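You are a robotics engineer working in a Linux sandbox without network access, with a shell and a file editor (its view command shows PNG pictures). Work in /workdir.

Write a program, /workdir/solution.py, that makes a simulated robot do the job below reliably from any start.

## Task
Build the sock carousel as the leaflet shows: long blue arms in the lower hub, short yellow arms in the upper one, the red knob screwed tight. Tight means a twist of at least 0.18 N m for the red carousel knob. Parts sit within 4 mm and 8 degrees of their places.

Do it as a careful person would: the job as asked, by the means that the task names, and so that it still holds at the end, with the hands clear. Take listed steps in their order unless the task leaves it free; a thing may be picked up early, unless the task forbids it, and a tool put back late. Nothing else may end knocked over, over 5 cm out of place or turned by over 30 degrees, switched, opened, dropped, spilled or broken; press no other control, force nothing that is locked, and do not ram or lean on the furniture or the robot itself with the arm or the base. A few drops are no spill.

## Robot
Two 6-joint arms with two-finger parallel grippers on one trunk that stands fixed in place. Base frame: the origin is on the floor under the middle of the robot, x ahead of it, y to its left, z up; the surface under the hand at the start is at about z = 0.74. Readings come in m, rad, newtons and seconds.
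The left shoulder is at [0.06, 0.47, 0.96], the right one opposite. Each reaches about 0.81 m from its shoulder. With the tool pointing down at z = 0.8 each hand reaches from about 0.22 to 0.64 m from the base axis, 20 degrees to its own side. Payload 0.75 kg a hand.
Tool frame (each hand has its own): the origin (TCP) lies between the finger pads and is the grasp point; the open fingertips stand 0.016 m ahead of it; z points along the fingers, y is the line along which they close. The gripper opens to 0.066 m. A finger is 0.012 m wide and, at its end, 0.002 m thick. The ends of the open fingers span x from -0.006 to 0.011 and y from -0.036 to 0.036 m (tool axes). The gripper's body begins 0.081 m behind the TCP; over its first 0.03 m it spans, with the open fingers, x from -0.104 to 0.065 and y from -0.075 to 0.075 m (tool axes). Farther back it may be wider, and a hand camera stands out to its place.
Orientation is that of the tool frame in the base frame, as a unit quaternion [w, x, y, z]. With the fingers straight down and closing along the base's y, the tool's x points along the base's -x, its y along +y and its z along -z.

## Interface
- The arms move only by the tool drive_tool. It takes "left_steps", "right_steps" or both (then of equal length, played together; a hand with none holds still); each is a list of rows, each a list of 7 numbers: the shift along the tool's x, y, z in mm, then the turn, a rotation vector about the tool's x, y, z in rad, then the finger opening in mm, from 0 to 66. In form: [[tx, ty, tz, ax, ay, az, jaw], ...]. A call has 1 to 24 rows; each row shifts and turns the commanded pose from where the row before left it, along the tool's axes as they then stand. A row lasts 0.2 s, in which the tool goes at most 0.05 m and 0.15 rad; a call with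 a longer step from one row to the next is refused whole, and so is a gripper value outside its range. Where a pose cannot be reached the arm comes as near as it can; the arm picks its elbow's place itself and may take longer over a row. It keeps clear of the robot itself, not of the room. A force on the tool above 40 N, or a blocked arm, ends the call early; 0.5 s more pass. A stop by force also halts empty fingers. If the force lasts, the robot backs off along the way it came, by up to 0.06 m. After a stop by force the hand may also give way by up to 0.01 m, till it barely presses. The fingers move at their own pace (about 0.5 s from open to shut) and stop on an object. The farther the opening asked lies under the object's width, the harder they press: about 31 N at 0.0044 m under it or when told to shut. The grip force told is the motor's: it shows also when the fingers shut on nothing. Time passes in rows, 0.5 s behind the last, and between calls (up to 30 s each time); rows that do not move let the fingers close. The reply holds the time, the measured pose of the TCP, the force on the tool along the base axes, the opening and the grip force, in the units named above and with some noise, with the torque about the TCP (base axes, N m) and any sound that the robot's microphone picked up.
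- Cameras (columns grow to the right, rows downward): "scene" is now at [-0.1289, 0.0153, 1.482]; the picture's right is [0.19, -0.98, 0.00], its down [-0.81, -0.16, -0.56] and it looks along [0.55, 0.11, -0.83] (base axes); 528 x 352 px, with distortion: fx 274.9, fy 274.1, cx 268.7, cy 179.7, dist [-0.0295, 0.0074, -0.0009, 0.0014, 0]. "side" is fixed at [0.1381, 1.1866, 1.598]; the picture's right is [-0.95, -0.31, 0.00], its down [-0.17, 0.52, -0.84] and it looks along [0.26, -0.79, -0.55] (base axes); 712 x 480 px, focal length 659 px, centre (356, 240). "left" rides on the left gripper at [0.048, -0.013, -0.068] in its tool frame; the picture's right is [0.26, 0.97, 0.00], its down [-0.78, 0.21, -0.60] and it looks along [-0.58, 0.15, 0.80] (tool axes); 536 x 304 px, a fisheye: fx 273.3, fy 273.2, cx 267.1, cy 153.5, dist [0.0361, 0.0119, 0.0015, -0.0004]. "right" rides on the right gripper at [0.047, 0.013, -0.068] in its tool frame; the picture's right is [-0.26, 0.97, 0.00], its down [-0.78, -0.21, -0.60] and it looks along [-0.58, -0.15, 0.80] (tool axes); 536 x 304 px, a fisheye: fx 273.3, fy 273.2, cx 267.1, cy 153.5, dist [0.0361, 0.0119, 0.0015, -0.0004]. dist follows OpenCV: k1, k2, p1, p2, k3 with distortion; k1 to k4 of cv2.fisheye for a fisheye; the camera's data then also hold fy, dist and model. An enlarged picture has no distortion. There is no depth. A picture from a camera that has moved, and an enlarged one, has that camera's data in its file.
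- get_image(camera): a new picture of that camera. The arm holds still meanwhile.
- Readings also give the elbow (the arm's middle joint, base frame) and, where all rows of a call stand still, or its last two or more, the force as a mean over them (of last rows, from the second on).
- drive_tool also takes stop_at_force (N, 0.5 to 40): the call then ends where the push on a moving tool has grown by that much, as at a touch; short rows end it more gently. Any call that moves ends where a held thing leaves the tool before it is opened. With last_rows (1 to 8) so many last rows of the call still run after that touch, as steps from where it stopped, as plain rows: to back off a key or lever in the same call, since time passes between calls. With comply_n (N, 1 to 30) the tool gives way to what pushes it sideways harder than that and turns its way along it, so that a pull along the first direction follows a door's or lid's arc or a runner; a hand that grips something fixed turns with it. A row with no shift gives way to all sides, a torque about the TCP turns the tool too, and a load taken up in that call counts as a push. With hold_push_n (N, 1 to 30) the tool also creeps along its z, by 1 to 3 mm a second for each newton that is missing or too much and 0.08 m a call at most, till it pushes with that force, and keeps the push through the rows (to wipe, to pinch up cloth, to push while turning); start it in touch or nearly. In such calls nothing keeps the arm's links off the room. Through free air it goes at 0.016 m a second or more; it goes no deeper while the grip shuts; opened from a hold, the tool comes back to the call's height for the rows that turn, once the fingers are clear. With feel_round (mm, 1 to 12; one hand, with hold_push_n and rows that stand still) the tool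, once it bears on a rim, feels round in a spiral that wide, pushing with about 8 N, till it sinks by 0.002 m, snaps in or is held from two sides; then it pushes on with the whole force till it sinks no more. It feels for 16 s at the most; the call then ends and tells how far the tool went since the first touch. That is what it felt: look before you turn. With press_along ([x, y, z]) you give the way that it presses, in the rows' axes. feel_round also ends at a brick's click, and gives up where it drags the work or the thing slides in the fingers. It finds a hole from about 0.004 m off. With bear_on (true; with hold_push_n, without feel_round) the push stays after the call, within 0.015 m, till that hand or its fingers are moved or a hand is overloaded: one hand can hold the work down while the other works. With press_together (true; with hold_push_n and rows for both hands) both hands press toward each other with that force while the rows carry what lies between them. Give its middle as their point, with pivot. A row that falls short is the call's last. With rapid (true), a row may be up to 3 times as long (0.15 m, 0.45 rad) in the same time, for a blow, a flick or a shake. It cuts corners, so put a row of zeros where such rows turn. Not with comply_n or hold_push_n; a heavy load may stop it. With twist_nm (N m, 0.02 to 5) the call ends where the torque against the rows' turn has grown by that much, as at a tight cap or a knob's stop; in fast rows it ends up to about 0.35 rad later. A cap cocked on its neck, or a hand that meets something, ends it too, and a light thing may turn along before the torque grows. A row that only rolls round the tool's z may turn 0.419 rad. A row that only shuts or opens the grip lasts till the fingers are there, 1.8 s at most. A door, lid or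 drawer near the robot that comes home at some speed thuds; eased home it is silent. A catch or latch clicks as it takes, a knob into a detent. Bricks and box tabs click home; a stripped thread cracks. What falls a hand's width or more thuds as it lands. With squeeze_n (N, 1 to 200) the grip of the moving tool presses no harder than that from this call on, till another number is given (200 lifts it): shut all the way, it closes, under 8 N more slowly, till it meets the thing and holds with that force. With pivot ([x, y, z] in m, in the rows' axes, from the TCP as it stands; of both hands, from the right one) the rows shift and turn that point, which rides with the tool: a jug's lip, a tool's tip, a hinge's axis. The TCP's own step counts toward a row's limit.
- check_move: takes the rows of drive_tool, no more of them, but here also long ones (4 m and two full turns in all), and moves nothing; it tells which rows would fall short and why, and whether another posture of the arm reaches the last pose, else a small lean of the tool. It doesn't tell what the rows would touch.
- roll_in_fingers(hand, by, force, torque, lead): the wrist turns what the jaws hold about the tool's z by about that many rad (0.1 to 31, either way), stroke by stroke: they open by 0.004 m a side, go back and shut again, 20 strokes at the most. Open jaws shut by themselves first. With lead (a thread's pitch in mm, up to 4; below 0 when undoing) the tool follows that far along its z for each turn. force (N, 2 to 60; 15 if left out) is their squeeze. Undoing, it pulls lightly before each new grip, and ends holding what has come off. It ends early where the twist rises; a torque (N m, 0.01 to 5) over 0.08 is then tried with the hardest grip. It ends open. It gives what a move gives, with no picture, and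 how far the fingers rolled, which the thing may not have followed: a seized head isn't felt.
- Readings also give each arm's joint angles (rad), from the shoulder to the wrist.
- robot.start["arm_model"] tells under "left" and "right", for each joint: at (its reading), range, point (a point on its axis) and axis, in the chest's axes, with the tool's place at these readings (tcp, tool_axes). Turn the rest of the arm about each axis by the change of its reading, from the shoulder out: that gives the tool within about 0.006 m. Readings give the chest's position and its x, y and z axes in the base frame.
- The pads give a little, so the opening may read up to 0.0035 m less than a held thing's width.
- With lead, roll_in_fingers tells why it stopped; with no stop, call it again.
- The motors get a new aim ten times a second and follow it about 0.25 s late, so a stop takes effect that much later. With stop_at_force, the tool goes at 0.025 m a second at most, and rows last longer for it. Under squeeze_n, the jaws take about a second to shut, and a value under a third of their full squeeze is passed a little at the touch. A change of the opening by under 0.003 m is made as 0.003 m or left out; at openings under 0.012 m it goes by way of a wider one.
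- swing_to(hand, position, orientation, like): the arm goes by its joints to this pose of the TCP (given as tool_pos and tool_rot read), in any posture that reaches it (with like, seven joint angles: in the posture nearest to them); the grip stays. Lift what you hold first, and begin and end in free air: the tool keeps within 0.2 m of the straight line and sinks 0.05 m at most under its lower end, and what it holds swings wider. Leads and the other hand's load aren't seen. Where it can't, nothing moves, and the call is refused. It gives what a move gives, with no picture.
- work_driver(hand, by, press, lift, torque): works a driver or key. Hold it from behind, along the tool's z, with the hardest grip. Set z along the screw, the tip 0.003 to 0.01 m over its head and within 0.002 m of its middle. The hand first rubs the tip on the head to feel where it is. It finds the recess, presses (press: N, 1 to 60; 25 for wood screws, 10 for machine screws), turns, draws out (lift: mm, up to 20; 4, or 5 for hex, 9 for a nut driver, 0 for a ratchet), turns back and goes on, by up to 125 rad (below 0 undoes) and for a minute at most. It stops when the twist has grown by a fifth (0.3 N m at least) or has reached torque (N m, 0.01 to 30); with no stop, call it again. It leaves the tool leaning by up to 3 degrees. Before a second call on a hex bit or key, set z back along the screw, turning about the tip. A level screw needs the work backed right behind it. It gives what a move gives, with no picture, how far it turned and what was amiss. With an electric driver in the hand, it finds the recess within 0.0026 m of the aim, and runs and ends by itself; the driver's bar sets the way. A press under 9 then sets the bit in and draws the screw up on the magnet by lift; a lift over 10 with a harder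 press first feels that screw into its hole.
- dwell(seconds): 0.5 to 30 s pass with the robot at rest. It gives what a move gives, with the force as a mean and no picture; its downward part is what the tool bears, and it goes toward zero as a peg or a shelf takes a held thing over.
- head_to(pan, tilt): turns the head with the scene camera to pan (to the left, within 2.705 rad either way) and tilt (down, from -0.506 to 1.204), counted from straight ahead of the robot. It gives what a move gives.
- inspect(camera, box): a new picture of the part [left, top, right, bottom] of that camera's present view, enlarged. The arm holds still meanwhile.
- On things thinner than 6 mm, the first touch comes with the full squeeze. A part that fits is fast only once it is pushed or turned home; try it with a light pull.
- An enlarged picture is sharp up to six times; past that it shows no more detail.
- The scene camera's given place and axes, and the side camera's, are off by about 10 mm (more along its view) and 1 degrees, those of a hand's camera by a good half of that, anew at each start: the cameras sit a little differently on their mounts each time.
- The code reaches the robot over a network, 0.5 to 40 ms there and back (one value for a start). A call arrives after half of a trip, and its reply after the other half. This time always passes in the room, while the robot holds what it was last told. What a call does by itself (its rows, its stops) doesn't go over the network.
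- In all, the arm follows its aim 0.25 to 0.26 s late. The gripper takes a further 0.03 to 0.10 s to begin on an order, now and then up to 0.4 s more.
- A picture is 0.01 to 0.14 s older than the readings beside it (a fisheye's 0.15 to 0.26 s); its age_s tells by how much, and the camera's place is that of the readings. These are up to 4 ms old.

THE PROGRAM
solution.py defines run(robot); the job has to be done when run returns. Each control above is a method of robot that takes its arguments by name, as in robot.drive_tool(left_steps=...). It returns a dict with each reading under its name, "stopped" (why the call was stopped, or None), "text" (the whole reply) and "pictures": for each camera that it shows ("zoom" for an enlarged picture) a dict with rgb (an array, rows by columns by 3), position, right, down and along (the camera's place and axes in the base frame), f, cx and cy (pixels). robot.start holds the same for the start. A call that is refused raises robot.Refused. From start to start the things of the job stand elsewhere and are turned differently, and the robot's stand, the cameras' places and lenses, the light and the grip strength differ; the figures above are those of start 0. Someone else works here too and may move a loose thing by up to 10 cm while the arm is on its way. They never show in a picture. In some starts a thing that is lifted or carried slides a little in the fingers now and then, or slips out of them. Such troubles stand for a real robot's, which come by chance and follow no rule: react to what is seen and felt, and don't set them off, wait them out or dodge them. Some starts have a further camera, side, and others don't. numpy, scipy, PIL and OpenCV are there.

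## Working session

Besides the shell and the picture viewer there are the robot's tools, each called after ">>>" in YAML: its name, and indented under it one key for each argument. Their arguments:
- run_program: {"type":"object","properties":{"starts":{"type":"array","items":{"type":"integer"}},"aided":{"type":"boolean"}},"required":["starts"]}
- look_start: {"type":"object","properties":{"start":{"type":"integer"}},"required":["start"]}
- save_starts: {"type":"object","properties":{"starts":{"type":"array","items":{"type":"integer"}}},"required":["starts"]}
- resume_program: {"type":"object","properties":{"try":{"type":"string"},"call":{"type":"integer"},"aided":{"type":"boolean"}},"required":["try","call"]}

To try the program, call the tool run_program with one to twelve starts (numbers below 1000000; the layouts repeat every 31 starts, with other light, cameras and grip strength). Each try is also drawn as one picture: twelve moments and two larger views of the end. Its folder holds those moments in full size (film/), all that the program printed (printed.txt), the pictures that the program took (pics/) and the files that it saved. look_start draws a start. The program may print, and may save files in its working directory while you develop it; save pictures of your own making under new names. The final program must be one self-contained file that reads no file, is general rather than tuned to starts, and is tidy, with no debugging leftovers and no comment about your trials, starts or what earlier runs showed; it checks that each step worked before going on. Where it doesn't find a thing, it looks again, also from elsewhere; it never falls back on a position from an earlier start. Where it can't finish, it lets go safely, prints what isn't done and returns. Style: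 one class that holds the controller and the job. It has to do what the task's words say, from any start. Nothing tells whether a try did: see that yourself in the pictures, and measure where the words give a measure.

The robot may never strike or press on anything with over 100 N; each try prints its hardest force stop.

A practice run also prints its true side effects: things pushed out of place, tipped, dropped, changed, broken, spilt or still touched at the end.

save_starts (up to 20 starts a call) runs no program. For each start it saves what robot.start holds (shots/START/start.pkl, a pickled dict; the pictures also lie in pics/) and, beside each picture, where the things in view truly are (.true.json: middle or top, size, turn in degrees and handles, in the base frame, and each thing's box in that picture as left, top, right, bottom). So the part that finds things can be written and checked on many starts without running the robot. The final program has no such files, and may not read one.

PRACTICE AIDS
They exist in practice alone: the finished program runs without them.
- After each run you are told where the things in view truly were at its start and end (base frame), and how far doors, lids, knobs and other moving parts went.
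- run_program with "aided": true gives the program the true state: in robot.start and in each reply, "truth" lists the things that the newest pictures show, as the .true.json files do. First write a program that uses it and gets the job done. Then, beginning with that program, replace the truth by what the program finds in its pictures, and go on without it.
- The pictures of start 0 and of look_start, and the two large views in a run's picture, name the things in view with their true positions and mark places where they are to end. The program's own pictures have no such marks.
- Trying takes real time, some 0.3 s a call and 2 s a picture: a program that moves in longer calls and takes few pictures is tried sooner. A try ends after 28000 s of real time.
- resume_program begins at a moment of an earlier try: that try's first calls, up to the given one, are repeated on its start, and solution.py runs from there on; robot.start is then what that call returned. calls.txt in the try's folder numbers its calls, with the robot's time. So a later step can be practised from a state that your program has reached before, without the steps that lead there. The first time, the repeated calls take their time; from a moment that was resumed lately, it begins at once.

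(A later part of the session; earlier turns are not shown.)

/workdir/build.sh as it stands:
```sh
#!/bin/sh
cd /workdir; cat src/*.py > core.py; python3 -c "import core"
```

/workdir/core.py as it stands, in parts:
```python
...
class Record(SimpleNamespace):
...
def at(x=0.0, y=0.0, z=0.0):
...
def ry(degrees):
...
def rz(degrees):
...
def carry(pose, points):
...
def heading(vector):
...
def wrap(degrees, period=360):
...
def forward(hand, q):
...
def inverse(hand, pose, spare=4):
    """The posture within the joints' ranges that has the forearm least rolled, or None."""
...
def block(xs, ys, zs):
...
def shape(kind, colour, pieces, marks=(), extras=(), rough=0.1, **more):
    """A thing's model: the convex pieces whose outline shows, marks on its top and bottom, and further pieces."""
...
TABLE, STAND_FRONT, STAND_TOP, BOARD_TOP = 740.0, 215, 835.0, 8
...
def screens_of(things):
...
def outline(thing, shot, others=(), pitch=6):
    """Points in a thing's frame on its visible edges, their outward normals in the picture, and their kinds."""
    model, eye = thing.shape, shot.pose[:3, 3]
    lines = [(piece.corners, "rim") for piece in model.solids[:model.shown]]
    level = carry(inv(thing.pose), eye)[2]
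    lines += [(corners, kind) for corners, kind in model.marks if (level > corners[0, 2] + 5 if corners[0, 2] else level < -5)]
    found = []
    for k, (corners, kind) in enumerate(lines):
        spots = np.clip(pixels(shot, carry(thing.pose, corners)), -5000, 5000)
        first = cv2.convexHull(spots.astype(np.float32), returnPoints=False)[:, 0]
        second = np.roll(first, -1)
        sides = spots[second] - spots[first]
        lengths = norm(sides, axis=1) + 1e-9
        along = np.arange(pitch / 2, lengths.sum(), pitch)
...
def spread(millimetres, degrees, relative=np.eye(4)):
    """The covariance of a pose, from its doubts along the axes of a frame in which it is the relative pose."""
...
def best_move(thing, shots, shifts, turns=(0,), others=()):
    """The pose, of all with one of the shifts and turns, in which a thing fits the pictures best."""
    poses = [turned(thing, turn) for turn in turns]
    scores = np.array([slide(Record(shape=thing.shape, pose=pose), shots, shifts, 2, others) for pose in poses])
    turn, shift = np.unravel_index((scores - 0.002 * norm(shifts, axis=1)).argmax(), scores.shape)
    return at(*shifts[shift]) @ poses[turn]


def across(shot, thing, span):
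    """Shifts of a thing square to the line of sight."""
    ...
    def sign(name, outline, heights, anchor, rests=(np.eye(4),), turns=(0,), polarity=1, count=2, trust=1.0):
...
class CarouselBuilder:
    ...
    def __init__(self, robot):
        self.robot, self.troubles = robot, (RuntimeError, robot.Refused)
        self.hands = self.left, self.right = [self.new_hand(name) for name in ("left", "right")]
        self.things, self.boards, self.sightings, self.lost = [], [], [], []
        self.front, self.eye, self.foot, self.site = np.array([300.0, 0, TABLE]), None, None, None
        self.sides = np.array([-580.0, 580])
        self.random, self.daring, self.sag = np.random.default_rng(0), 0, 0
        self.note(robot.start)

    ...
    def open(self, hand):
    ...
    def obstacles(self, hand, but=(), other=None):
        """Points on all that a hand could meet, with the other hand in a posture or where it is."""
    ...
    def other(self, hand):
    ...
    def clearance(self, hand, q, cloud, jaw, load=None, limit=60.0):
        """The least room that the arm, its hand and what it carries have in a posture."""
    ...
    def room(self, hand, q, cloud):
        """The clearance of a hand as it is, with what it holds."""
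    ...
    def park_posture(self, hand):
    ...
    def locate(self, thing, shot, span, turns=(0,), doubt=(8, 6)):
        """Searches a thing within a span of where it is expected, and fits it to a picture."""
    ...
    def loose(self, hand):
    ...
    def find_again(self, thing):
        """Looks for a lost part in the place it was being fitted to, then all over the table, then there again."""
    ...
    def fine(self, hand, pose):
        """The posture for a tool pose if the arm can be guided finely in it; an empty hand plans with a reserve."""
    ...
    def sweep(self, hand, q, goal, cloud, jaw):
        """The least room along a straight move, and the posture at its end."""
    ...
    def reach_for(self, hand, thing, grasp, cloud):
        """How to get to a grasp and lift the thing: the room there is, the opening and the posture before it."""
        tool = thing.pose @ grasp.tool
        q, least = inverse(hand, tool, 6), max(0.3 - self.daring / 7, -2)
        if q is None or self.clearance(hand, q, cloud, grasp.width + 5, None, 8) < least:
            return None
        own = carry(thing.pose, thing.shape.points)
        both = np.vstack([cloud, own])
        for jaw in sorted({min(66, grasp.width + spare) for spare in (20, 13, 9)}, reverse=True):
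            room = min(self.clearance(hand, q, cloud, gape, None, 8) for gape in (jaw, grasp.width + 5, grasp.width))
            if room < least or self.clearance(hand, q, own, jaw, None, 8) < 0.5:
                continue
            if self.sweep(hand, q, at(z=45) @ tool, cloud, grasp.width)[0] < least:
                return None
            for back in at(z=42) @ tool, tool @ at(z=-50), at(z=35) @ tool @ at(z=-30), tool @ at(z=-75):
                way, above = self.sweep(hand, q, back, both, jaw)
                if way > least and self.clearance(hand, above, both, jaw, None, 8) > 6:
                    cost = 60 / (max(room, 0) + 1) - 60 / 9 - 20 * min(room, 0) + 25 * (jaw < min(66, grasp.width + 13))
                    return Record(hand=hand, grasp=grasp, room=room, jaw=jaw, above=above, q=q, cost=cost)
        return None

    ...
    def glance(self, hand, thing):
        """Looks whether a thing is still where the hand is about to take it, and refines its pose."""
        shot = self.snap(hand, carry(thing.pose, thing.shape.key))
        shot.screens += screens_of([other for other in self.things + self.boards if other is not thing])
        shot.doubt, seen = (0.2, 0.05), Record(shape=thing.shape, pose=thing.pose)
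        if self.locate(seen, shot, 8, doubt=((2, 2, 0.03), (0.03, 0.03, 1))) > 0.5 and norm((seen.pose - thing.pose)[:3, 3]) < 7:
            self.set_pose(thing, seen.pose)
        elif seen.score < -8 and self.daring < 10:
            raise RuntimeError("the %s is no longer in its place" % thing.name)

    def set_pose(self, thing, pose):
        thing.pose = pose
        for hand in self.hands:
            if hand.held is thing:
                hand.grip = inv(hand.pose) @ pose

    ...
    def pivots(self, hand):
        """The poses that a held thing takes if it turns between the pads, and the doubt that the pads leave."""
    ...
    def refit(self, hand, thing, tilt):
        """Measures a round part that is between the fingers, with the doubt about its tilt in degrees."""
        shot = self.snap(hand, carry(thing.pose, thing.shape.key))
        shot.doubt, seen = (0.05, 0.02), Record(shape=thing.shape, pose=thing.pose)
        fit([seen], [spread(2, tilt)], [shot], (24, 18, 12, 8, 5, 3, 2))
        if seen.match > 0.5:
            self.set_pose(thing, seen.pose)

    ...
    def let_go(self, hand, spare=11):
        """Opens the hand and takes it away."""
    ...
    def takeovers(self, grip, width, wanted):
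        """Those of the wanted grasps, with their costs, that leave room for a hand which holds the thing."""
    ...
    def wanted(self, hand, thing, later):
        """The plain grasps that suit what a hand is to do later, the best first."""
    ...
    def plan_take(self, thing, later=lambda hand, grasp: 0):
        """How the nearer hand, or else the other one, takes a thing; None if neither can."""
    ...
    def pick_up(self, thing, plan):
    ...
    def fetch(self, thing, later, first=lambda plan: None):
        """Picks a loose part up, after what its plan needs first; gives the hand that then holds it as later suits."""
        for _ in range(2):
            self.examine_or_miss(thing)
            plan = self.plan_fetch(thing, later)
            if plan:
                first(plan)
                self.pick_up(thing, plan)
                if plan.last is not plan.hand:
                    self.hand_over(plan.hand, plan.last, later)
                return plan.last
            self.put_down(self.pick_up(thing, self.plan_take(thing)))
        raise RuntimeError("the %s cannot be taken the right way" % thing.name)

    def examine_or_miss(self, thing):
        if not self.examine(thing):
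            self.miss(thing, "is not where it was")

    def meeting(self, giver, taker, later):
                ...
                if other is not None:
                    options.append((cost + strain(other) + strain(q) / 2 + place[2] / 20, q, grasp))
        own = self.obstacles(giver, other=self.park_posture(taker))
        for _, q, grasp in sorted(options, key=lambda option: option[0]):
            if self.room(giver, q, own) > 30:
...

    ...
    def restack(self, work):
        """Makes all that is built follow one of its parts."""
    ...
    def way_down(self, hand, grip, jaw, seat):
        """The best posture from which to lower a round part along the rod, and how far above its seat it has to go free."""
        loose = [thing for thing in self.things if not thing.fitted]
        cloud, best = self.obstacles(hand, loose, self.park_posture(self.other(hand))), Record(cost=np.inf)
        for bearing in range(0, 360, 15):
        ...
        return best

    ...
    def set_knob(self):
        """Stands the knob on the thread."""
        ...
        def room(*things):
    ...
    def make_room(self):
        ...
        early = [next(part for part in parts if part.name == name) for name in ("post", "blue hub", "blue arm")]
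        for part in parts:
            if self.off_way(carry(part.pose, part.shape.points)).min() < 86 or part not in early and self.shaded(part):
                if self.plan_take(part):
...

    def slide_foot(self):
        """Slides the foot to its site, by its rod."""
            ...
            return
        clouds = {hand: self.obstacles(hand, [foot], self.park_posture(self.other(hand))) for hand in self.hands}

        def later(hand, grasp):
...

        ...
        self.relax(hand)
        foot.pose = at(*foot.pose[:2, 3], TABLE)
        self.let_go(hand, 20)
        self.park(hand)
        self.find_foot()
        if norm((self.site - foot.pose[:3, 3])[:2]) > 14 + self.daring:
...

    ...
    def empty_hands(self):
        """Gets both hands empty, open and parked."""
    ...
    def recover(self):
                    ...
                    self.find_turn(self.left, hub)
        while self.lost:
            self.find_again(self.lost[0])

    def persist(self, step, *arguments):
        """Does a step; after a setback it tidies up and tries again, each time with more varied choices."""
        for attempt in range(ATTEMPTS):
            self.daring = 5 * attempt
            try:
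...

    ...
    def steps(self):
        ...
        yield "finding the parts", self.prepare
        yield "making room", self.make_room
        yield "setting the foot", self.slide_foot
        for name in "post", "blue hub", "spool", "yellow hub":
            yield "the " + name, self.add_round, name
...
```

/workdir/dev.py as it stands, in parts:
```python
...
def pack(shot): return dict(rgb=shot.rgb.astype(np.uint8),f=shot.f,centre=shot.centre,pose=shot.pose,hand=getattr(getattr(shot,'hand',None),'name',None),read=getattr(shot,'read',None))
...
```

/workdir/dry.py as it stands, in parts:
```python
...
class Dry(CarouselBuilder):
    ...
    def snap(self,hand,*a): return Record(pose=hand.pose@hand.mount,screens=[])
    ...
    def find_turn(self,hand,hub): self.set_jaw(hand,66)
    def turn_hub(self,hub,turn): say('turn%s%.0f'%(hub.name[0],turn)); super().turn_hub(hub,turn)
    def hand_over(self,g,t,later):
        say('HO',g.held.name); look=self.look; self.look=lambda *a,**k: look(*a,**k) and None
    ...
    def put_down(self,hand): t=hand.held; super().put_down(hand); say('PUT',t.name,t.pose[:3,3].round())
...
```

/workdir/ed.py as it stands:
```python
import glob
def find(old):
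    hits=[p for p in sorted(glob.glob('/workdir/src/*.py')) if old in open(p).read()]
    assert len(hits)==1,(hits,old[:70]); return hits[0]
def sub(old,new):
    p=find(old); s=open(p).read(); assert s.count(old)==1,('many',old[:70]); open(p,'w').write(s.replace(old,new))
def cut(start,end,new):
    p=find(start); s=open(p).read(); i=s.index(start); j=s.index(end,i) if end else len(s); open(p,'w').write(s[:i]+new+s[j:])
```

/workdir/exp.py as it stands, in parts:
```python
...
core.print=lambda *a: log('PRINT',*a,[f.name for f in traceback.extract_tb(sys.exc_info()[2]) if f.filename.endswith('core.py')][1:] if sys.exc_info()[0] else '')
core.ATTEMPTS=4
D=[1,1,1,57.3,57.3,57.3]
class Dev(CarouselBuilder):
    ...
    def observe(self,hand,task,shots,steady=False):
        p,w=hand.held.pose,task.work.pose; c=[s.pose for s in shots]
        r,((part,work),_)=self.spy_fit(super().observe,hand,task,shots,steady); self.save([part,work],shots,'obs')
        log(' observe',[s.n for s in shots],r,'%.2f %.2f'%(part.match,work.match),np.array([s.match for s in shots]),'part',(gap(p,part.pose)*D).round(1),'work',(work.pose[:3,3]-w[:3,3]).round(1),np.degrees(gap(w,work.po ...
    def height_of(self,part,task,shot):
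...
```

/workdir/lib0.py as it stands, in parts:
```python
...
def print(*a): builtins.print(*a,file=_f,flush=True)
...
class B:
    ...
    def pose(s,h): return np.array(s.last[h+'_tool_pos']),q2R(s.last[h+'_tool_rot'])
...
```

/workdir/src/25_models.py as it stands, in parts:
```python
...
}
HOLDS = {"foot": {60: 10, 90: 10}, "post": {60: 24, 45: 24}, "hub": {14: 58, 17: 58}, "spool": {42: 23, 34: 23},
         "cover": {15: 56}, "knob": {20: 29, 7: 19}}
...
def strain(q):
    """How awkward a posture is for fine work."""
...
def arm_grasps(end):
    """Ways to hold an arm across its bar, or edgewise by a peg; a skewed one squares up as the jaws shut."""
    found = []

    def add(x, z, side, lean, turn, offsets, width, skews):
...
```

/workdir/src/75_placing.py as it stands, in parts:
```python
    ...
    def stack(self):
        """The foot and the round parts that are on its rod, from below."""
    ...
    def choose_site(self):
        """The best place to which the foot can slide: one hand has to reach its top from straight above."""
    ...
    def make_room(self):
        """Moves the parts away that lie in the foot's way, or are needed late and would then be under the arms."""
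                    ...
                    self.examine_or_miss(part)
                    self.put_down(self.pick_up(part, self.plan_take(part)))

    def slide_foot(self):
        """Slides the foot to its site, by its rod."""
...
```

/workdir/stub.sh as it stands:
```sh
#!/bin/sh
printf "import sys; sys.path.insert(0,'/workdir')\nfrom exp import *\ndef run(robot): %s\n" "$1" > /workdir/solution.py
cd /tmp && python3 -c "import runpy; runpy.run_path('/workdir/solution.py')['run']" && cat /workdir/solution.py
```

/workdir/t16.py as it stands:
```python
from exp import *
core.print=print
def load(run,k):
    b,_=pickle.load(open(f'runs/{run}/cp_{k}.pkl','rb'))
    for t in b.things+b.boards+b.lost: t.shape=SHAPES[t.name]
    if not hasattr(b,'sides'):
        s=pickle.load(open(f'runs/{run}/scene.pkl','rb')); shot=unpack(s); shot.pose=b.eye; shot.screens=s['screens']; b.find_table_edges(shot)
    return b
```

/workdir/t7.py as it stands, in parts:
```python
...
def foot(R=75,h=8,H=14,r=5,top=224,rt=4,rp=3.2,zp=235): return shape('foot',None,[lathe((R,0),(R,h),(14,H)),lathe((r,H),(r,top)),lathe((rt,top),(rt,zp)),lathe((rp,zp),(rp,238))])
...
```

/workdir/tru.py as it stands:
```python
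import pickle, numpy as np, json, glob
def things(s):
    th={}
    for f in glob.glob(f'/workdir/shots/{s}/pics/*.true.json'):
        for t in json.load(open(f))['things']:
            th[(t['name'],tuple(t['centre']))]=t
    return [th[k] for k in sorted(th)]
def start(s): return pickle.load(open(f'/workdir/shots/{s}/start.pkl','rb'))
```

```bash
cd /workdir && cat > t24.py <<'E'
from dry import *
import dry as D
def case(run,tag,name,arg):
    b=load(run,tag); b.__class__=Dry; b.robot=Record(Refused=Refused); b.sag=0; b.daring=0; b.troubles=(RuntimeError,)
    def meeting(giver,taker,later):
        thing=giver.held
        W=list(b.takeovers(giver.grip, giver.width, b.wanted(taker, thing, later)))
        print('giver',giver.name,giver.grasp.style[:4],giver.grasp.cost,'wanted',len(W))
        places = block(b.front[0] + np.array([70, 140]), (-150, -60, 60, 170), (930, 1040))
        Q=[(t,inverse(giver,t,10)) for t in (at(*place) @ rz(-bearing * giver.side) @ ry(180 - lean) @ rz(roll) for place, bearing, lean, roll in itertools.product(places, (-15, 20, 55, 90), (35, 65, 95,125), range(0, 360, 30)))]
        Q=[(t,q) for t,q in Q if q is not None]; own = b.obstacles(giver, other=b.park_posture(taker)); n=len(Q); Q=[(t,q) for t,q in Q if b.room(giver,q,own)>30]; print(n,len(Q))
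        for c,g in W[:14]+W[14:120:8]:
            ok=[(t,q) for t,q in Q if b.fine(taker,t@giver.grip@g.tool) is not None]
            R=[b.reach_for(taker,Record(shape=thing.shape,pose=t@giver.grip),g,b.obstacles(taker,[thing],q)) for t,q in ok[:8]]
            print('%.0f'%c,g.style[:4],len(ok),[r and round(r.room,1) for r in R])
        raise SystemExit
    b.meeting=meeting
    try: getattr(b,name)(*arg)
    except SystemExit: pass
if sys.argv[1]=='k': case('027_start75','dry','set_knob',())
else: case('027_start49',11,'add_arm',('yellow hub',1))
E
export OMP_NUM_THREADS=1; python3 t24.py k > /tmp/a & python3 t24.py a > /tmp/b; wait; cat /tmp/a /tmp/b; sed -n '/STEP 12/,$p' runs/027_start49/log.txt | grep -a "^plan\|^meeting\|PRINT\|jaw" | sed "s/b'[^']*'//g" | cut -c1-200
```

```text
giver right (38, 4.7, -15, 180) 0.0 wanted 4
1623 1211
50 (72, 4.7, 45, 180) 215 [None, None, None, None, 8, None, None, None]
55 (72, 4.7, 60, 180) 225 [None, None, None, None, None, None, None, None]
55 (72, 4.7, 60, 0) 215 [None, None, None, 8, None, None, None, None]
55 (72, 4.7, 60, 180) 226 [None, None, None, None, None, None, None, None]
plan yellow arm [ 561. -200.  773.] ('right', 'left', (46, 4.7, -45, 180, , -11), (72, 4.7, 30, 180, , -11), 'room 0.9 cost 59', array([ 34.,  57.,  74., -69.,  25., -87.])) 11.2s
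  jaw right (0, 200) 7.0 32.9 [-0.1  0.1 -0.1]
meeting [ 47.  23.  96. -29.  32. 138.] [ 428. -150.  930.] 0.4s
  jaw left (0, 200) 11.4 32.8 [-0.2 -0.9  0.1]
PRINT Setback: the yellow arm was missed. ['add_arm', 'fetch', 'hand_over', 'take']
plan yellow arm [ 560. -240.  773.] ('right', 'left', (46, 4.7, -45, 180, , -11), (72, 4.7, 30, 180, , -11), 'room 0.8 cost 65', array([ 30.,  54.,  81., -79.,  22., -80.])) 10.2s
  jaw right (0, 200) 7.0 33.1 [0.6 0.2 0.4]
PRINT Setback: the yellow arm cannot be handed over. ['add_arm', 'fetch', 'hand_over', 'meeting']
PRINT Setback: the yellow arm is not where it was. ['add_arm', 'fetch', 'examine_or_miss', 'miss']
plan yellow arm [ 560. -319.  774.] None 12.3s
PRINT Setback: the yellow arm cannot be taken. ['add_arm', 'fetch', 'pick_up']Traceback (most recent call last):
  File "/workdir/t24.py", line 20, in <module>
    if sys.argv[1]=='k': case('027_start75','dry','set_knob',())
                         ~~~~^^^^^^^^^^^^^^^^^^^^^^^^^^^^^^^^^^^
  File "/workdir/t24.py", line 18, in case
    try: getattr(b,name)(*arg)
         ~~~~~~~~~~~~~~~^^^^^^
  File "/workdir/core.py", line 2001, in set_knob
    hand = self.onto_rod(knob, [])
  File "/workdir/core.py", line 1969, in onto_rod
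    hand = self.fetch(part, later)
  File "/workdir/core.py", line 1719, in fetch
    self.pick_up(thing, plan)
    ~~~~~~~~~~~~^^^^^^^^^^^^^
  File "/workdir/core.py", line 1706, in pick_up
    self.take(thing, plan)
    ~~~~~~~~~^^^^^^^^^^^^^
  File "/workdir/dry.py", line 23, in take
    self.gw=g.width-1; super().take(thing,plan,*a)
                       ~~~~~~~~~~~~^^^^^^^^^^^^^^^
  File "/workdir/core.py", line 1580, in take
    if self.approach(hand, tool, tool[:3, 3] + (forward(hand, plan.above) - forward(hand, plan.q))[:3, 3]) < 4:
       ~~~~~~~~~~~~~^^^^^^^^^^^^^^^^^^^^^^^^^^^^^^^^^^^^^^^^^^^^^^^^^^^^^^^^^^^^^^^^^^^^^^^^^^^^^^^^^^^^^^
  File "/workdir/dry.py", line 24, in approach
    def approach(self,hand,tool,via): r=super().approach(hand,tool,via); self.w=self.gw; return r
                                        ~~~~~~~~~~~~~~~~^^^^^^^^^^^^^^^
  File "/workdir/core.py", line 1543, in approach
    self.glide(hand, at(*back * 22) @ tool)
    ~~~~~~~~~~^^^^^^^^^^^^^^^^^^^^^^^^^^^^^
  File "/workdir/core.py", line 995, in glide
    raise RuntimeError("a straight move is out of reach")
RuntimeError: a straight move is out of reach
```

```bash
cd /workdir && cat > e4.py <<'E'
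from ed import *
sub('''            if self.sweep(hand, q, at(z=45) @ tool, cloud, grasp.width)[0] < least:
''','''            if not self.other(hand).held and self.sweep(hand, q, at(z=45) @ tool, cloud, grasp.width)[0] < least:
''')
sub('''                if way > least and self.clearance(hand, above, both, jaw, None, 8) > 6:
''','''                if way > least and above[4] * np.sign(q[4]) > 8 and self.clearance(hand, above, both, jaw, None, 8) > 6:
''')
sub("        if q is None or self.clearance(hand, q, cloud, grasp.width + 5, None, 8) < least:","        if q is None or abs(q[4]) < 8 or self.clearance(hand, q, cloud, grasp.width + 5, None, 8) < least:")
E
python3 e4.py && ./build.sh; export OMP_NUM_THREADS=1; python3 t24.py k > /tmp/a & python3 t24.py a > /tmp/b; wait; cat /tmp/a /tmp/b
```

```text
giver right (38, 4.7, -15, 180) 0.0 wanted 4
1623 1211
50 (72, 4.7, 45, 180) 215 [8, 8, None, None, 8, None, 8, 8]
55 (72, 4.7, 60, 180) 225 [None, None, None, None, 8, 8, None, None]
55 (72, 4.7, 60, 0) 215 [None, None, None, 8, None, None, None, None]
55 (72, 4.7, 60, 180) 226 [None, None, None, None, 8, 8, None, None]Traceback (most recent call last):
  File "/workdir/t24.py", line 20, in <module>
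    if sys.argv[1]=='k': case('027_start75','dry','set_knob',())
                         ~~~~^^^^^^^^^^^^^^^^^^^^^^^^^^^^^^^^^^^
  File "/workdir/t24.py", line 18, in case
    try: getattr(b,name)(*arg)
         ~~~~~~~~~~~~~~~^^^^^^
  File "/workdir/core.py", line 2001, in set_knob
    hand = self.onto_rod(knob, [])
  File "/workdir/core.py", line 1969, in onto_rod
    hand = self.fetch(part, later)
  File "/workdir/core.py", line 1719, in fetch
    self.pick_up(thing, plan)
    ~~~~~~~~~~~~^^^^^^^^^^^^^
  File "/workdir/core.py", line 1706, in pick_up
    self.take(thing, plan)
    ~~~~~~~~~^^^^^^^^^^^^^
  File "/workdir/dry.py", line 23, in take
    self.gw=g.width-1; super().take(thing,plan,*a)
                       ~~~~~~~~~~~~^^^^^^^^^^^^^^^
  File "/workdir/core.py", line 1580, in take
    if self.approach(hand, tool, tool[:3, 3] + (forward(hand, plan.above) - forward(hand, plan.q))[:3, 3]) < 4:
       ~~~~~~~~~~~~~^^^^^^^^^^^^^^^^^^^^^^^^^^^^^^^^^^^^^^^^^^^^^^^^^^^^^^^^^^^^^^^^^^^^^^^^^^^^^^^^^^^^^^
  File "/workdir/dry.py", line 24, in approach
    def approach(self,hand,tool,via): r=super().approach(hand,tool,via); self.w=self.gw; return r
                                        ~~~~~~~~~~~~~~~~^^^^^^^^^^^^^^^
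  File "/workdir/core.py", line 1543, in approach
    self.glide(hand, at(*back * 22) @ tool)
    ~~~~~~~~~~^^^^^^^^^^^^^^^^^^^^^^^^^^^^^
  File "/workdir/core.py", line 995, in glide
    raise RuntimeError("a straight move is out of reach")
RuntimeError: a straight move is out of reach
```

```bash
cd /workdir && cat > t25.py <<'E'
from dry import *
b=load('027_start75','dry'); b.__class__=Dry; b.robot=Record(Refused=Refused); b.sag=0; b.daring=0; b.troubles=(RuntimeError,)
print([h.held and h.held.name for h in b.hands],[h.q.round() for h in b.hands],b.thing('knob').pose.round(2))
b.empty_hands()
def take(thing,plan,*a):
    print(plan.grasp.style,plan.q.round(),plan.above.round(),plan.room,plan.cost); Dry.take(b,thing,plan,*a)
b.take=take
try: b.set_knob()
except RuntimeError as e: print(e,b.left.q.round())
E
python3 t25.py
```

```text
['knob', None] [array([   1.,   35.,   95.,   -0.,   51., -134.]), array([-14., -16., 111.,  -0.,  75.,   1.])] [[  0.  -1.  -0. 466.]
 [ -1.  -0.  -0. 480.]
 [  0.   0.  -1. 821.]
 [  0.   0.   0.   1.]]
(7, 180, 6) [-1. 40. 96. -0. 44. 89.] [-1. 35. 95.  0. 50. 89.] 8 0.906212121698432
the knob cannot be handed over [-1. 35. 95.  0. 51. 89.]
```

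```bash
cd /workdir && sed -i 's/^    b.meeting=meeting/    b.meeting=meeting; b.empty_hands()/' t24.py && python3 t24.py k
```

```text
giver left (7, 180, 6) 0 wanted 30
1789 557
1 (20, 40, 6) 123 [np.float64(4.7), np.float64(4.7), np.float64(4.7), np.float64(4.7), np.float64(4.7), np.float64(4.7), np.float64(4.7), np.float64(4.7)]
1 (20, 40, 6) 121 [np.float64(3.0), np.float64(3.0), np.float64(3.0), np.float64(3.0), np.float64(3.0), np.float64(3.0), np.float64(3.0), np.float64(3.0)]
1 (20, 40, 6) 100 [np.float64(3.0), np.float64(3.0), np.float64(3.0), np.float64(3.0), np.float64(3.0), np.float64(3.0), np.float64(3.0), np.float64(3.0)]
1 (20, 40, 6) 106 [np.float64(4.7), np.float64(4.7), np.float64(4.7), np.float64(4.7), np.float64(4.7), np.float64(4.7), np.float64(4.7), np.float64(4.7)]
1 (20, 32, 6) 110 [np.float64(4.7), np.float64(4.7), np.float64(4.7), np.float64(4.7), np.float64(4.7), np.float64(4.7), np.float64(4.7), np.float64(4.7)]
1 (20, 32, 6) 118 [np.float64(3.0), np.float64(3.0), np.float64(3.0), np.float64(3.0), np.float64(3.0), np.float64(3.0), np.float64(3.0), np.float64(3.0)]
1 (20, 32, 6) 100 [np.float64(3.0), np.float64(3.0), np.float64(3.0), np.float64(3.0), np.float64(3.0), np.float64(3.0), np.float64(3.0), np.float64(3.0)]
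1 (20, 32, 6) 99 [np.float64(4.7), np.float64(4.7), np.float64(4.7), np.float64(4.7), np.float64(4.7), np.float64(4.7), np.float64(4.7), np.float64(4.7)]
3 (20, 50, 6) 123 [np.float64(4.3), np.float64(4.3), None, np.float64(4.3), np.float64(4.3), np.float64(4.3), np.float64(4.3), np.float64(4.3)]
3 (20, 50, 6) 133 [np.float64(3.0), np.float64(3.0), np.float64(3.0), np.float64(3.0), np.float64(3.0), np.float64(3.0), np.float64(3.0), np.float64(3.0)]
3 (20, 50, 6) 105 [np.float64(3.0), np.float64(3.0), np.float64(3.0), np.float64(3.0), np.float64(3.0), np.float64(3.0), np.float64(3.0), np.float64(3.0)]
3 (20, 50, 6) 100 [None, np.float64(4.3), np.float64(4.3), np.float64(4.3), np.float64(4.3), np.float64(4.3), np.float64(4.3), np.float64(4.3)]
7 (20, -30, 6) 100 [np.float64(3.0), np.float64(3.0), np.float64(3.0), np.float64(3.0), np.float64(3.0), np.float64(3.0), np.float64(3.0), np.float64(3.0)]
7 (20, -30, 6) 99 [np.float64(5.1), np.float64(5.1), np.float64(5.1), np.float64(5.1), np.float64(5.1), np.float64(5.1), np.float64(5.1), np.float64(5.1)]
7 (20, -30, 6) 110 [np.float64(3.8), np.float64(3.8), np.float64(3.8), np.float64(3.8), np.float64(3.8), np.float64(3.8), np.float64(3.8), np.float64(3.8)]
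14 (20, -65, 6) 114 [np.float64(3.0), np.float64(3.0), np.float64(3.0), np.float64(3.0), np.float64(3.0), np.float64(3.0), np.float64(3.0), np.float64(3.0)]
```

```bash
cd /workdir && cat > e4.py <<'E'
from ed import *
cut('''        own = self.obstacles(giver, other=self.park_posture(taker))
        for _, q, grasp in''','''    def hand_over''','''        own, best = self.obstacles(giver, other=self.park_posture(taker)), (0, None)
        free = (option[1:] for option in sorted(options, key=lambda option: option[0]) if self.room(giver, option[1], own) > 30)
        for q, grasp in itertools.islice(free, 120):
            offered = Record(shape=thing.shape, pose=forward(giver, q) @ giver.grip)
            plan = self.reach_for(taker, offered, grasp, self.obstacles(taker, [thing], q))
            if plan and plan.room > best[0] + 0.5:
                best = plan.room, q
            if best[0] > 7:
                break
        if best[1] is None:
            raise RuntimeError("the %s cannot be handed over" % thing.name)
        return best[1]

''')
sub("options.append((cost + strain(other) + strain(q) / 2 + place[2] / 20, q, grasp))","cost += strain(other) + strain(q) / 2 + place[2] / 20 + self.daring * self.random.random()\n                    options.append((cost, q, grasp))")
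E
python3 e4.py && ./build.sh; for r in runs/027*; do grep -a "^meeting" -A14 $r/log.txt | grep -a "^meeting\|locate\|jaw\|PRINT" | awk '/^meeting/{printf "\n%s ", "M"; next} /locate/{printf "loc %s %s d[%s] ", $4,$5,substr($0,index($0,"] [")+3,22); next} /jaw/{printf "jaw %s ",$5; next} {printf "%s",substr($0,15,40)}'; done
```

```text
M loc 0.59 30 d[ 2.36  0.74 -0.79  0.0] jaw 7.0 
M loc 0.70 42 d[-0.99  3.56 -0.58 -0.0] jaw 7.0 
M loc 0.92 133 d[ 2.36 -0.27 -3.99  0.2] jaw 7.0 
M loc 0.94 158 d[-2.36 -1.16 -1.55  0.0] jaw 7.0 
M loc 0.84 105 d[-6.19  0.23 -9.58 -0.1] jaw 6.7 
M loc 0.91 55 d[ 0.16  0.93  1.02  1.4] jaw 11.4  the yellow arm was missed. ['add_arm', 
M loc 0.63 38 d[ 0.31 -0.25  0.33  0. ] jaw 8.7 
M loc 0.45 -9 d[-7.71 -0.27 -4.42 -0.0]  the yellow arm is no longer in its placloc 0.79 46 d[-0.53 -1.02  0.17  0.0] 
M loc 0.92 122 d[ 0.01  0.11 -0.01 -0. ] jaw 6.9 
M loc 0.83 101 d[-1.9  -0.75 -4.33  1.2] jaw 6.9 
M loc 0.48 -3 d[ 0.22  2.16  0.57 -0.2]  the yellow arm was missed. ['add_arm', 
M loc 0.52 3 d[-0.28 -0.36 -0.03 -0.2] jaw 6.9 
M loc 0.61 34 d[ 0.21 -0.8   0.39  0.0] jaw 6.9 
M loc 0.99 140 d[ 0.07  0.84  0.06  1.4] jaw 6.9 
M  the yellow arm cannot be taken over. ['loc 0.68 33 d[-5.68 -5.61  0.22  0.0] 
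M loc 0.56 14 d[-0.01  0.14  0.04 -0.0] jaw 6.7 
M loc 0.72 35 d[-0.21 -1.27 -0.71  0. ] 
M loc 0.54 8 d[-0.42 -1.57 -0.25  0.4] jaw 7.0 
M loc 0.61 23 d[ 1.49  8.62  2.22 -0.1] jaw 6.8 
```

```bash
cd /workdir && sed -n '/^ locate 235/,/grip 238/p' runs/027_start22/log.txt | cut -c1-170; sed -n '/STEP 19/,$p' runs/027_start75/log.txt | grep -a -A40 "confirm knob True" | grep -a "locate\|grip\|roll" | cut -c1-150 | head -12; cd runs/027_start22; python3 ../../mont.py 3 500 235_*.jpg 236_*.jpg 238_*.jpg 244_*.jpg 245_*.jpg 246_*.jpg
```

```text
 locate 235 knob 0.60 29 [ 445.9  -110.92  976.21] [ 0.46  8.48 -0.08 -0.   -0.   -0.01]
  glide right [ 438. -115. 1003.] miss [-1.1  0.9  1.6] [ 0.1  0.2 -0.1] q [  43.   46.   38.    0.   96. -165.] F [12.3, 11.7, 3.9] w 65.9
 grip 236 [0. 0. 0. 0. 0. 0.]
  creep [-0.6  0.8  1.5] cmd [-1.6  1.9  1.2] -> [-0.   0.2  0.7] F [-8.1, -9.0, -4.6]
  jaw right (0,) 28.5 22.0 [-0.3  0.7  1.2]
 roll (330, 4) q6 164.6 [ 440.4 -116.4 1000.8] F [1.5, -0.2, 9.5] T [0.18, -0.18, 0.07] w 28.5
 grip 237 [ 0.  0. -0.  0.  0.  0.]
  creep [-1.2  0.5  2.7] cmd [-2.1  1.3  3.5] -> [ 0.2 -0.4  0.6] F [-10.1, -9.8, -5.4]
  jaw right (0,) 28.6 21.8 [-0.2  0.2 -0.1]
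 roll (330, 4) q6 164.1 [ 440.5 -116.5  999.2] F [6.2, 4.0, 16.7] T [-0.22, 0.23, 0.07] w 28.6
 grip 238 [0. 0. 0. 0. 0. 0.]
 locate 300 knob 0.58 22 [374.06  55.24 969.02] [-0.77  3.18 -0.06 -0.   -0.   -0.03]
 grip 301 [ 1.   0.1  3.6 -0.1  0.2 -0. ]
 roll (-330, 3) q6 -164.2 [373.9  54.  999.9] F [-7.2, 6.8, 2.5] T [0.01, 0.12, 0.0] w 28.5
 grip 302 [ 0.5 -0.6 -0.1 -0.   0.2  0. ]
 roll (330, 4) q6 164.2 [374.7  53.4 997.7] F [-1.6, 2.6, 4.2] T [0.25, 0.1, 0.04] w 28.5
 grip 303 [ 0.3 -0.1  0.2 -0.   0.1  0. ]
 roll (330, 4) q6 164.6 [376.   53.7 999.9] F [-0.6, 1.0, 1.3] T [0.17, 0.09, 0.06] w 28.5
 grip 304 [ 0.4  1.3  0.  -0.1  0.1  0. ]
 roll (330, 4) q6 164.3 [376.5  53.4 995.4] F [5.2, -7.5, 17.9] T [0.33, 0.39, 0.02] w 28.5
 grip 305 [-0.1 -0.  -0.2 -0.   0.1  0. ]
 roll (330, 4) q6 164.1 [375.5  53.9 994.1] F [1.0, -0.5, 9.1] T [0.2, 0.16, 0.05] w 28.5
 grip 306 [ 0.   0.1  0.2 -0.   0.   0. ]
```

View /workdir/v/a.png

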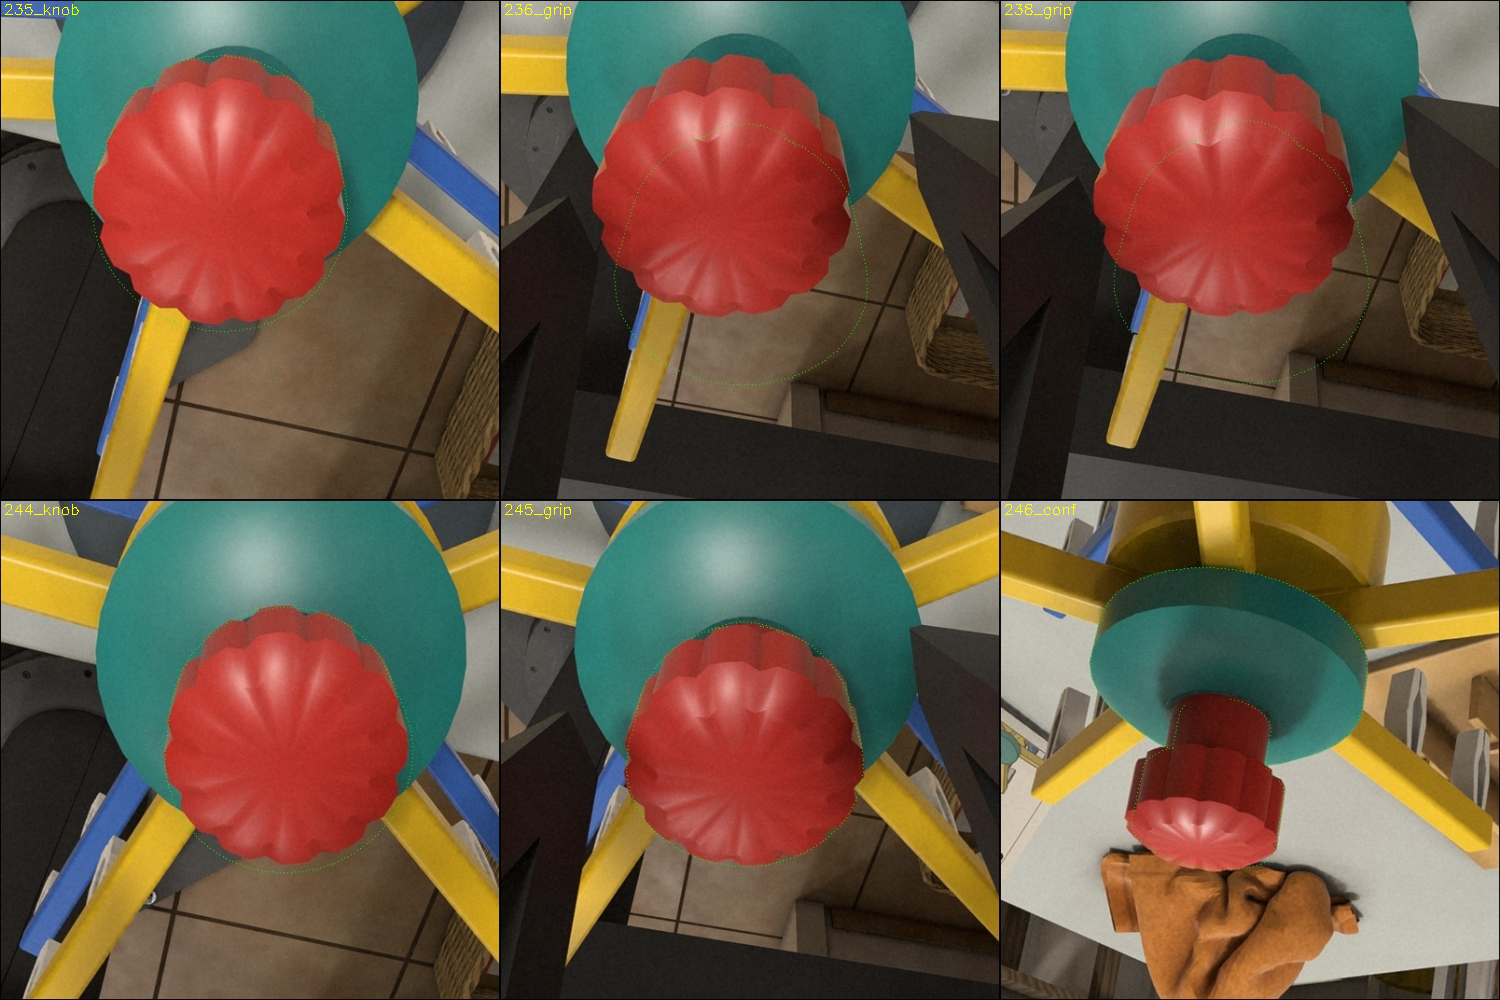

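```bash
cd /workdir && cat > e4.py <<'E'
from ed import *
cut('''        shot = self.snap(hand, carry(thing.pose, thing.shape.key))
        shot.screens += screens_of([other for other in self.things + self.boards if other is not thing])''','''    def set_pose''','''        shot = self.snap(hand, carry(thing.pose, thing.shape.key), 18)
        shot.screens += screens_of([other for other in self.things + self.boards if other is not thing])
        shot.doubt, seen = (0.2, 0.05), Record(shape=thing.shape, pose=thing.pose)
        if self.locate(seen, shot, 13, doubt=((2, 2, 0.03), (0.03, 0.03, 1))) > 0.5:
            self.set_pose(thing, seen.pose)
        elif seen.score < -8 and self.daring < 10 and not thing.fitted:
            raise RuntimeError("the %s is no longer in its place" % thing.name)

''')
sub('''        fit([seen], [spread(2, tilt)], [shot], (24, 18, 12, 8, 5, 3, 2))
''','''        seen.pose = best_move(seen, [shot], across(shot, seen, 10))
        fit([seen], [spread(2, tilt)], [shot], (24, 18, 12, 8, 5, 3, 2))
''')
# --- marks seen edge-on tell nothing
cut('''    level = carry(inv(thing.pose), eye)[2]
''','''    found = []
    for k, (corners, kind) in enumerate(lines):''','''    local = carry(inv(thing.pose), eye)
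    lines += [(corners, kind) for corners, kind in model.marks
              if (local[2] - corners[0, 2] if corners[0, 2] else -local[2]) > 0.12 * norm(local[:2])]
''')
sub('''    turn, shift = np.unravel_index((scores - 0.002 * norm(shifts, axis=1)).argmax(), scores.shape)
''','''    scores -= 0.002 * norm(shifts, axis=1) + 0.001 * np.minimum(np.abs(turns), 9)[:, None]
    turn, shift = np.unravel_index(scores.argmax(), scores.shape)
''')
# --- parts under the arms
sub('''            self.put_down(self.pick_up(thing, self.plan_take(thing)))
        raise''','''            self.move_aside(thing)
        raise''')
sub('''    def examine_or_miss(self, thing):''','''    def move_aside(self, thing):
        """Takes a part in any way and sets it on a free spot; if it lies under the arms, it turns these away first."""
        plan, middle = self.plan_take(thing), carry(thing.pose, thing.shape.middle)
        for hub in self.stack():
            if plan is None and hub.arms and norm((middle - hub.pose[:3, 3])[:2]) < 250:
                self.find_turn(self.left, hub)
                turn = wrap(heading(middle - hub.pose[:3, 3]) + 36 - heading(hub.pose[:3, 0]), 72)
                if abs(turn) > 6:
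                    self.turn_hub(hub, turn)
                plan = self.plan_take(thing)
        self.put_down(self.pick_up(thing, plan))

    def examine_or_miss(self, thing):''')
sub('''                    self.put_down(self.pick_up(part, self.plan_take(part)))
''','''                    self.move_aside(part)
''')
# --- the foot was moved
sub('''        while self.lost:
            self.find_again(self.lost[0])
''','''        while self.lost:
            self.find_again(self.lost[0])
        if self.settled and norm((self.foot.pose[:3, 3] - self.site)[:2]) > 30:
            self.site = self.choose_site() if len(self.stack()) < 3 else self.foot.pose[:3, 3]
            self.make_room()
            self.slide_foot()
''')
sub("        self.sides = np.array([-580.0, 580])\n","        self.sides, self.settled = np.array([-580.0, 580]), False\n")
E
python3 e4.py; grep -n "def make_room" -A62 src/75_placing.py | head -5
```

```text
345:    def make_room(self):
346-        """Moves the parts away that lie in the foot's way, or are needed late and would then be under the arms."""
347-        if self.site is None:
348-            self.site = self.choose_site()
349-        parts = sorted(self.loose(self.left) + self.loose(self.right), key=self.urgency)
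```

```bash
cd /workdir && cat > e4.py <<'E'
from ed import *
cut('''        if self.settled and norm((self.foot.pose''','''
    def persist''','''        if self.site is not None:
            self.set_foot()
''')
sub('''        yield "making room", self.make_room
        yield "setting the foot", self.slide_foot
''','''        yield "setting the foot", self.set_foot
''')
cut('''        if self.site is None:
            self.site = self.choose_site()
        parts = sorted''','''        for part in parts:
            if self.off_way''','''        parts = sorted(self.loose(self.left) + self.loose(self.right), key=self.urgency)
        early = [next((part for part in parts if part.name == name), None) for name in ("post", "blue hub", "blue arm")]
''')
sub('''    def slide_foot(self):''','''    def set_foot(self):
        """Gets the foot to a good site with room round it; chooses the site anew if the foot was moved off it."""
        if self.site is None or self.settled and norm((self.foot.pose[:3, 3] - self.site)[:2]) > 30:
            self.site, self.settled = self.choose_site(), False
        if not self.settled:
            self.make_room()
            self.slide_foot()
            self.settled = True

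    def slide_foot(self):''')
sub('''        clouds = {hand: self.obstacles(hand, [foot], self.park_posture(self.other(hand))) for hand in self.hands}
''','''        built = [thing for thing in self.things if thing.fitted]
        clouds = {hand: self.obstacles(hand, built, self.park_posture(self.other(hand))) for hand in self.hands}
''')
sub('''        foot.pose = at(*foot.pose[:2, 3], TABLE)
        self.let_go(hand, 20)
''','''        foot.pose = at(*foot.pose[:2, 3], TABLE)
        self.restack(foot)
        self.let_go(hand, 20)
''')
sub('"foot": {60: 10, 90: 10}','"foot": {60: 10, 90: 10, 150: 10, 215: 10}')
sub('''        loose = [thing for thing in self.things if not thing.fitted]
        cloud, best =''','''        loose = [thing for thing in self.things if not thing.fitted]
        cloud, best =''')
E
python3 e4.py && ./build.sh; python3 - <<'E'
s=open('/workdir/exp.py').read()
s=s.replace("        p,w=hand.held.pose,task.work.pose; c=[s.pose for s in shots]\n","""        p,w=hand.held.pose,task.work.pose; c=[s.pose for s in shots]
        pickle.dump(dict(shots=[pack(s)|dict(rgb=cv2.imencode('.jpg',s.rgb.astype(np.uint8),[1,96])[1],doubt=s.doubt,screens=[(a,k,t) for a,k,t in s.screens if len(k.corners)<17]) for s in shots],part=(hand.held.name,p),work=(task.work.name,w),arms=[(a.name,a.pose) for a in task.work.arms.values()],pivots=self.pivots(hand),steady=steady),open(f'obs_{shots[-1].n:03d}.pkl','wb'))
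""")
open('/workdir/exp.py','w').write(s)
s=open('/workdir/t16.py').read()
s=s.replace("    return b","    b.settled=getattr(b,'settled',b.site is not None)\n    return b")
open('/workdir/t16.py','w').write(s)
E
df -h /workdir | tail -1; export OMP_NUM_THREADS=1; sed -i 's/if k<=(0 if tag==.new. else int(tag)): continue/if k<=(0 if tag=="new" else int(tag)-(int(tag)>0 and int(run[:3])<28)): continue/' dry.py;  python3 dry.py 027_start75 & python3 dry.py 027_start65:0; wait
```

```text
/dev/vda        252G  6.2G   75G   8% /
027_start65 147s 172MB [14, 10, 12, 3, 6, 13, 4, 5, 3, 3, 11, 14, 18, 3, 16, 4, 7, 0, 0, 0] swings 285 site [528. 113.] [435. 128.] edge 81 [507, 705]; turnb101; HO yellow arm; HO yellow arm; HO yellow arm; HO yellow arm; turny-25
027_start75 149s 135MB [18, 13, 11, 4, 7, 4, 4, 16, 4, 8, 15, 6, 4, 5, 7, 8, 12, 0, 1, 1] swings 270 site [512. 121.] [377.  56.] edge 81 [521, 614]; PUT spool [ 446. -380.  740.]; HO yellow arm; turny-34; awk yellow arm (38, 4.7, 15) 35.0; turny-72; awk yellow arm (38, 4.7, 15) 20.0; turny-164; HO knob; turny21
```

```bash
cd /workdir && sed -i 's/core.ATTEMPTS=4/core.ATTEMPTS=5/' exp.py && rm -rf old/src_028 && cp -r src old/src_028 && ./stub.sh "go(robot)"
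```

```text
import sys; sys.path.insert(0,'/workdir')
from exp import *
def run(robot): go(robot)
```

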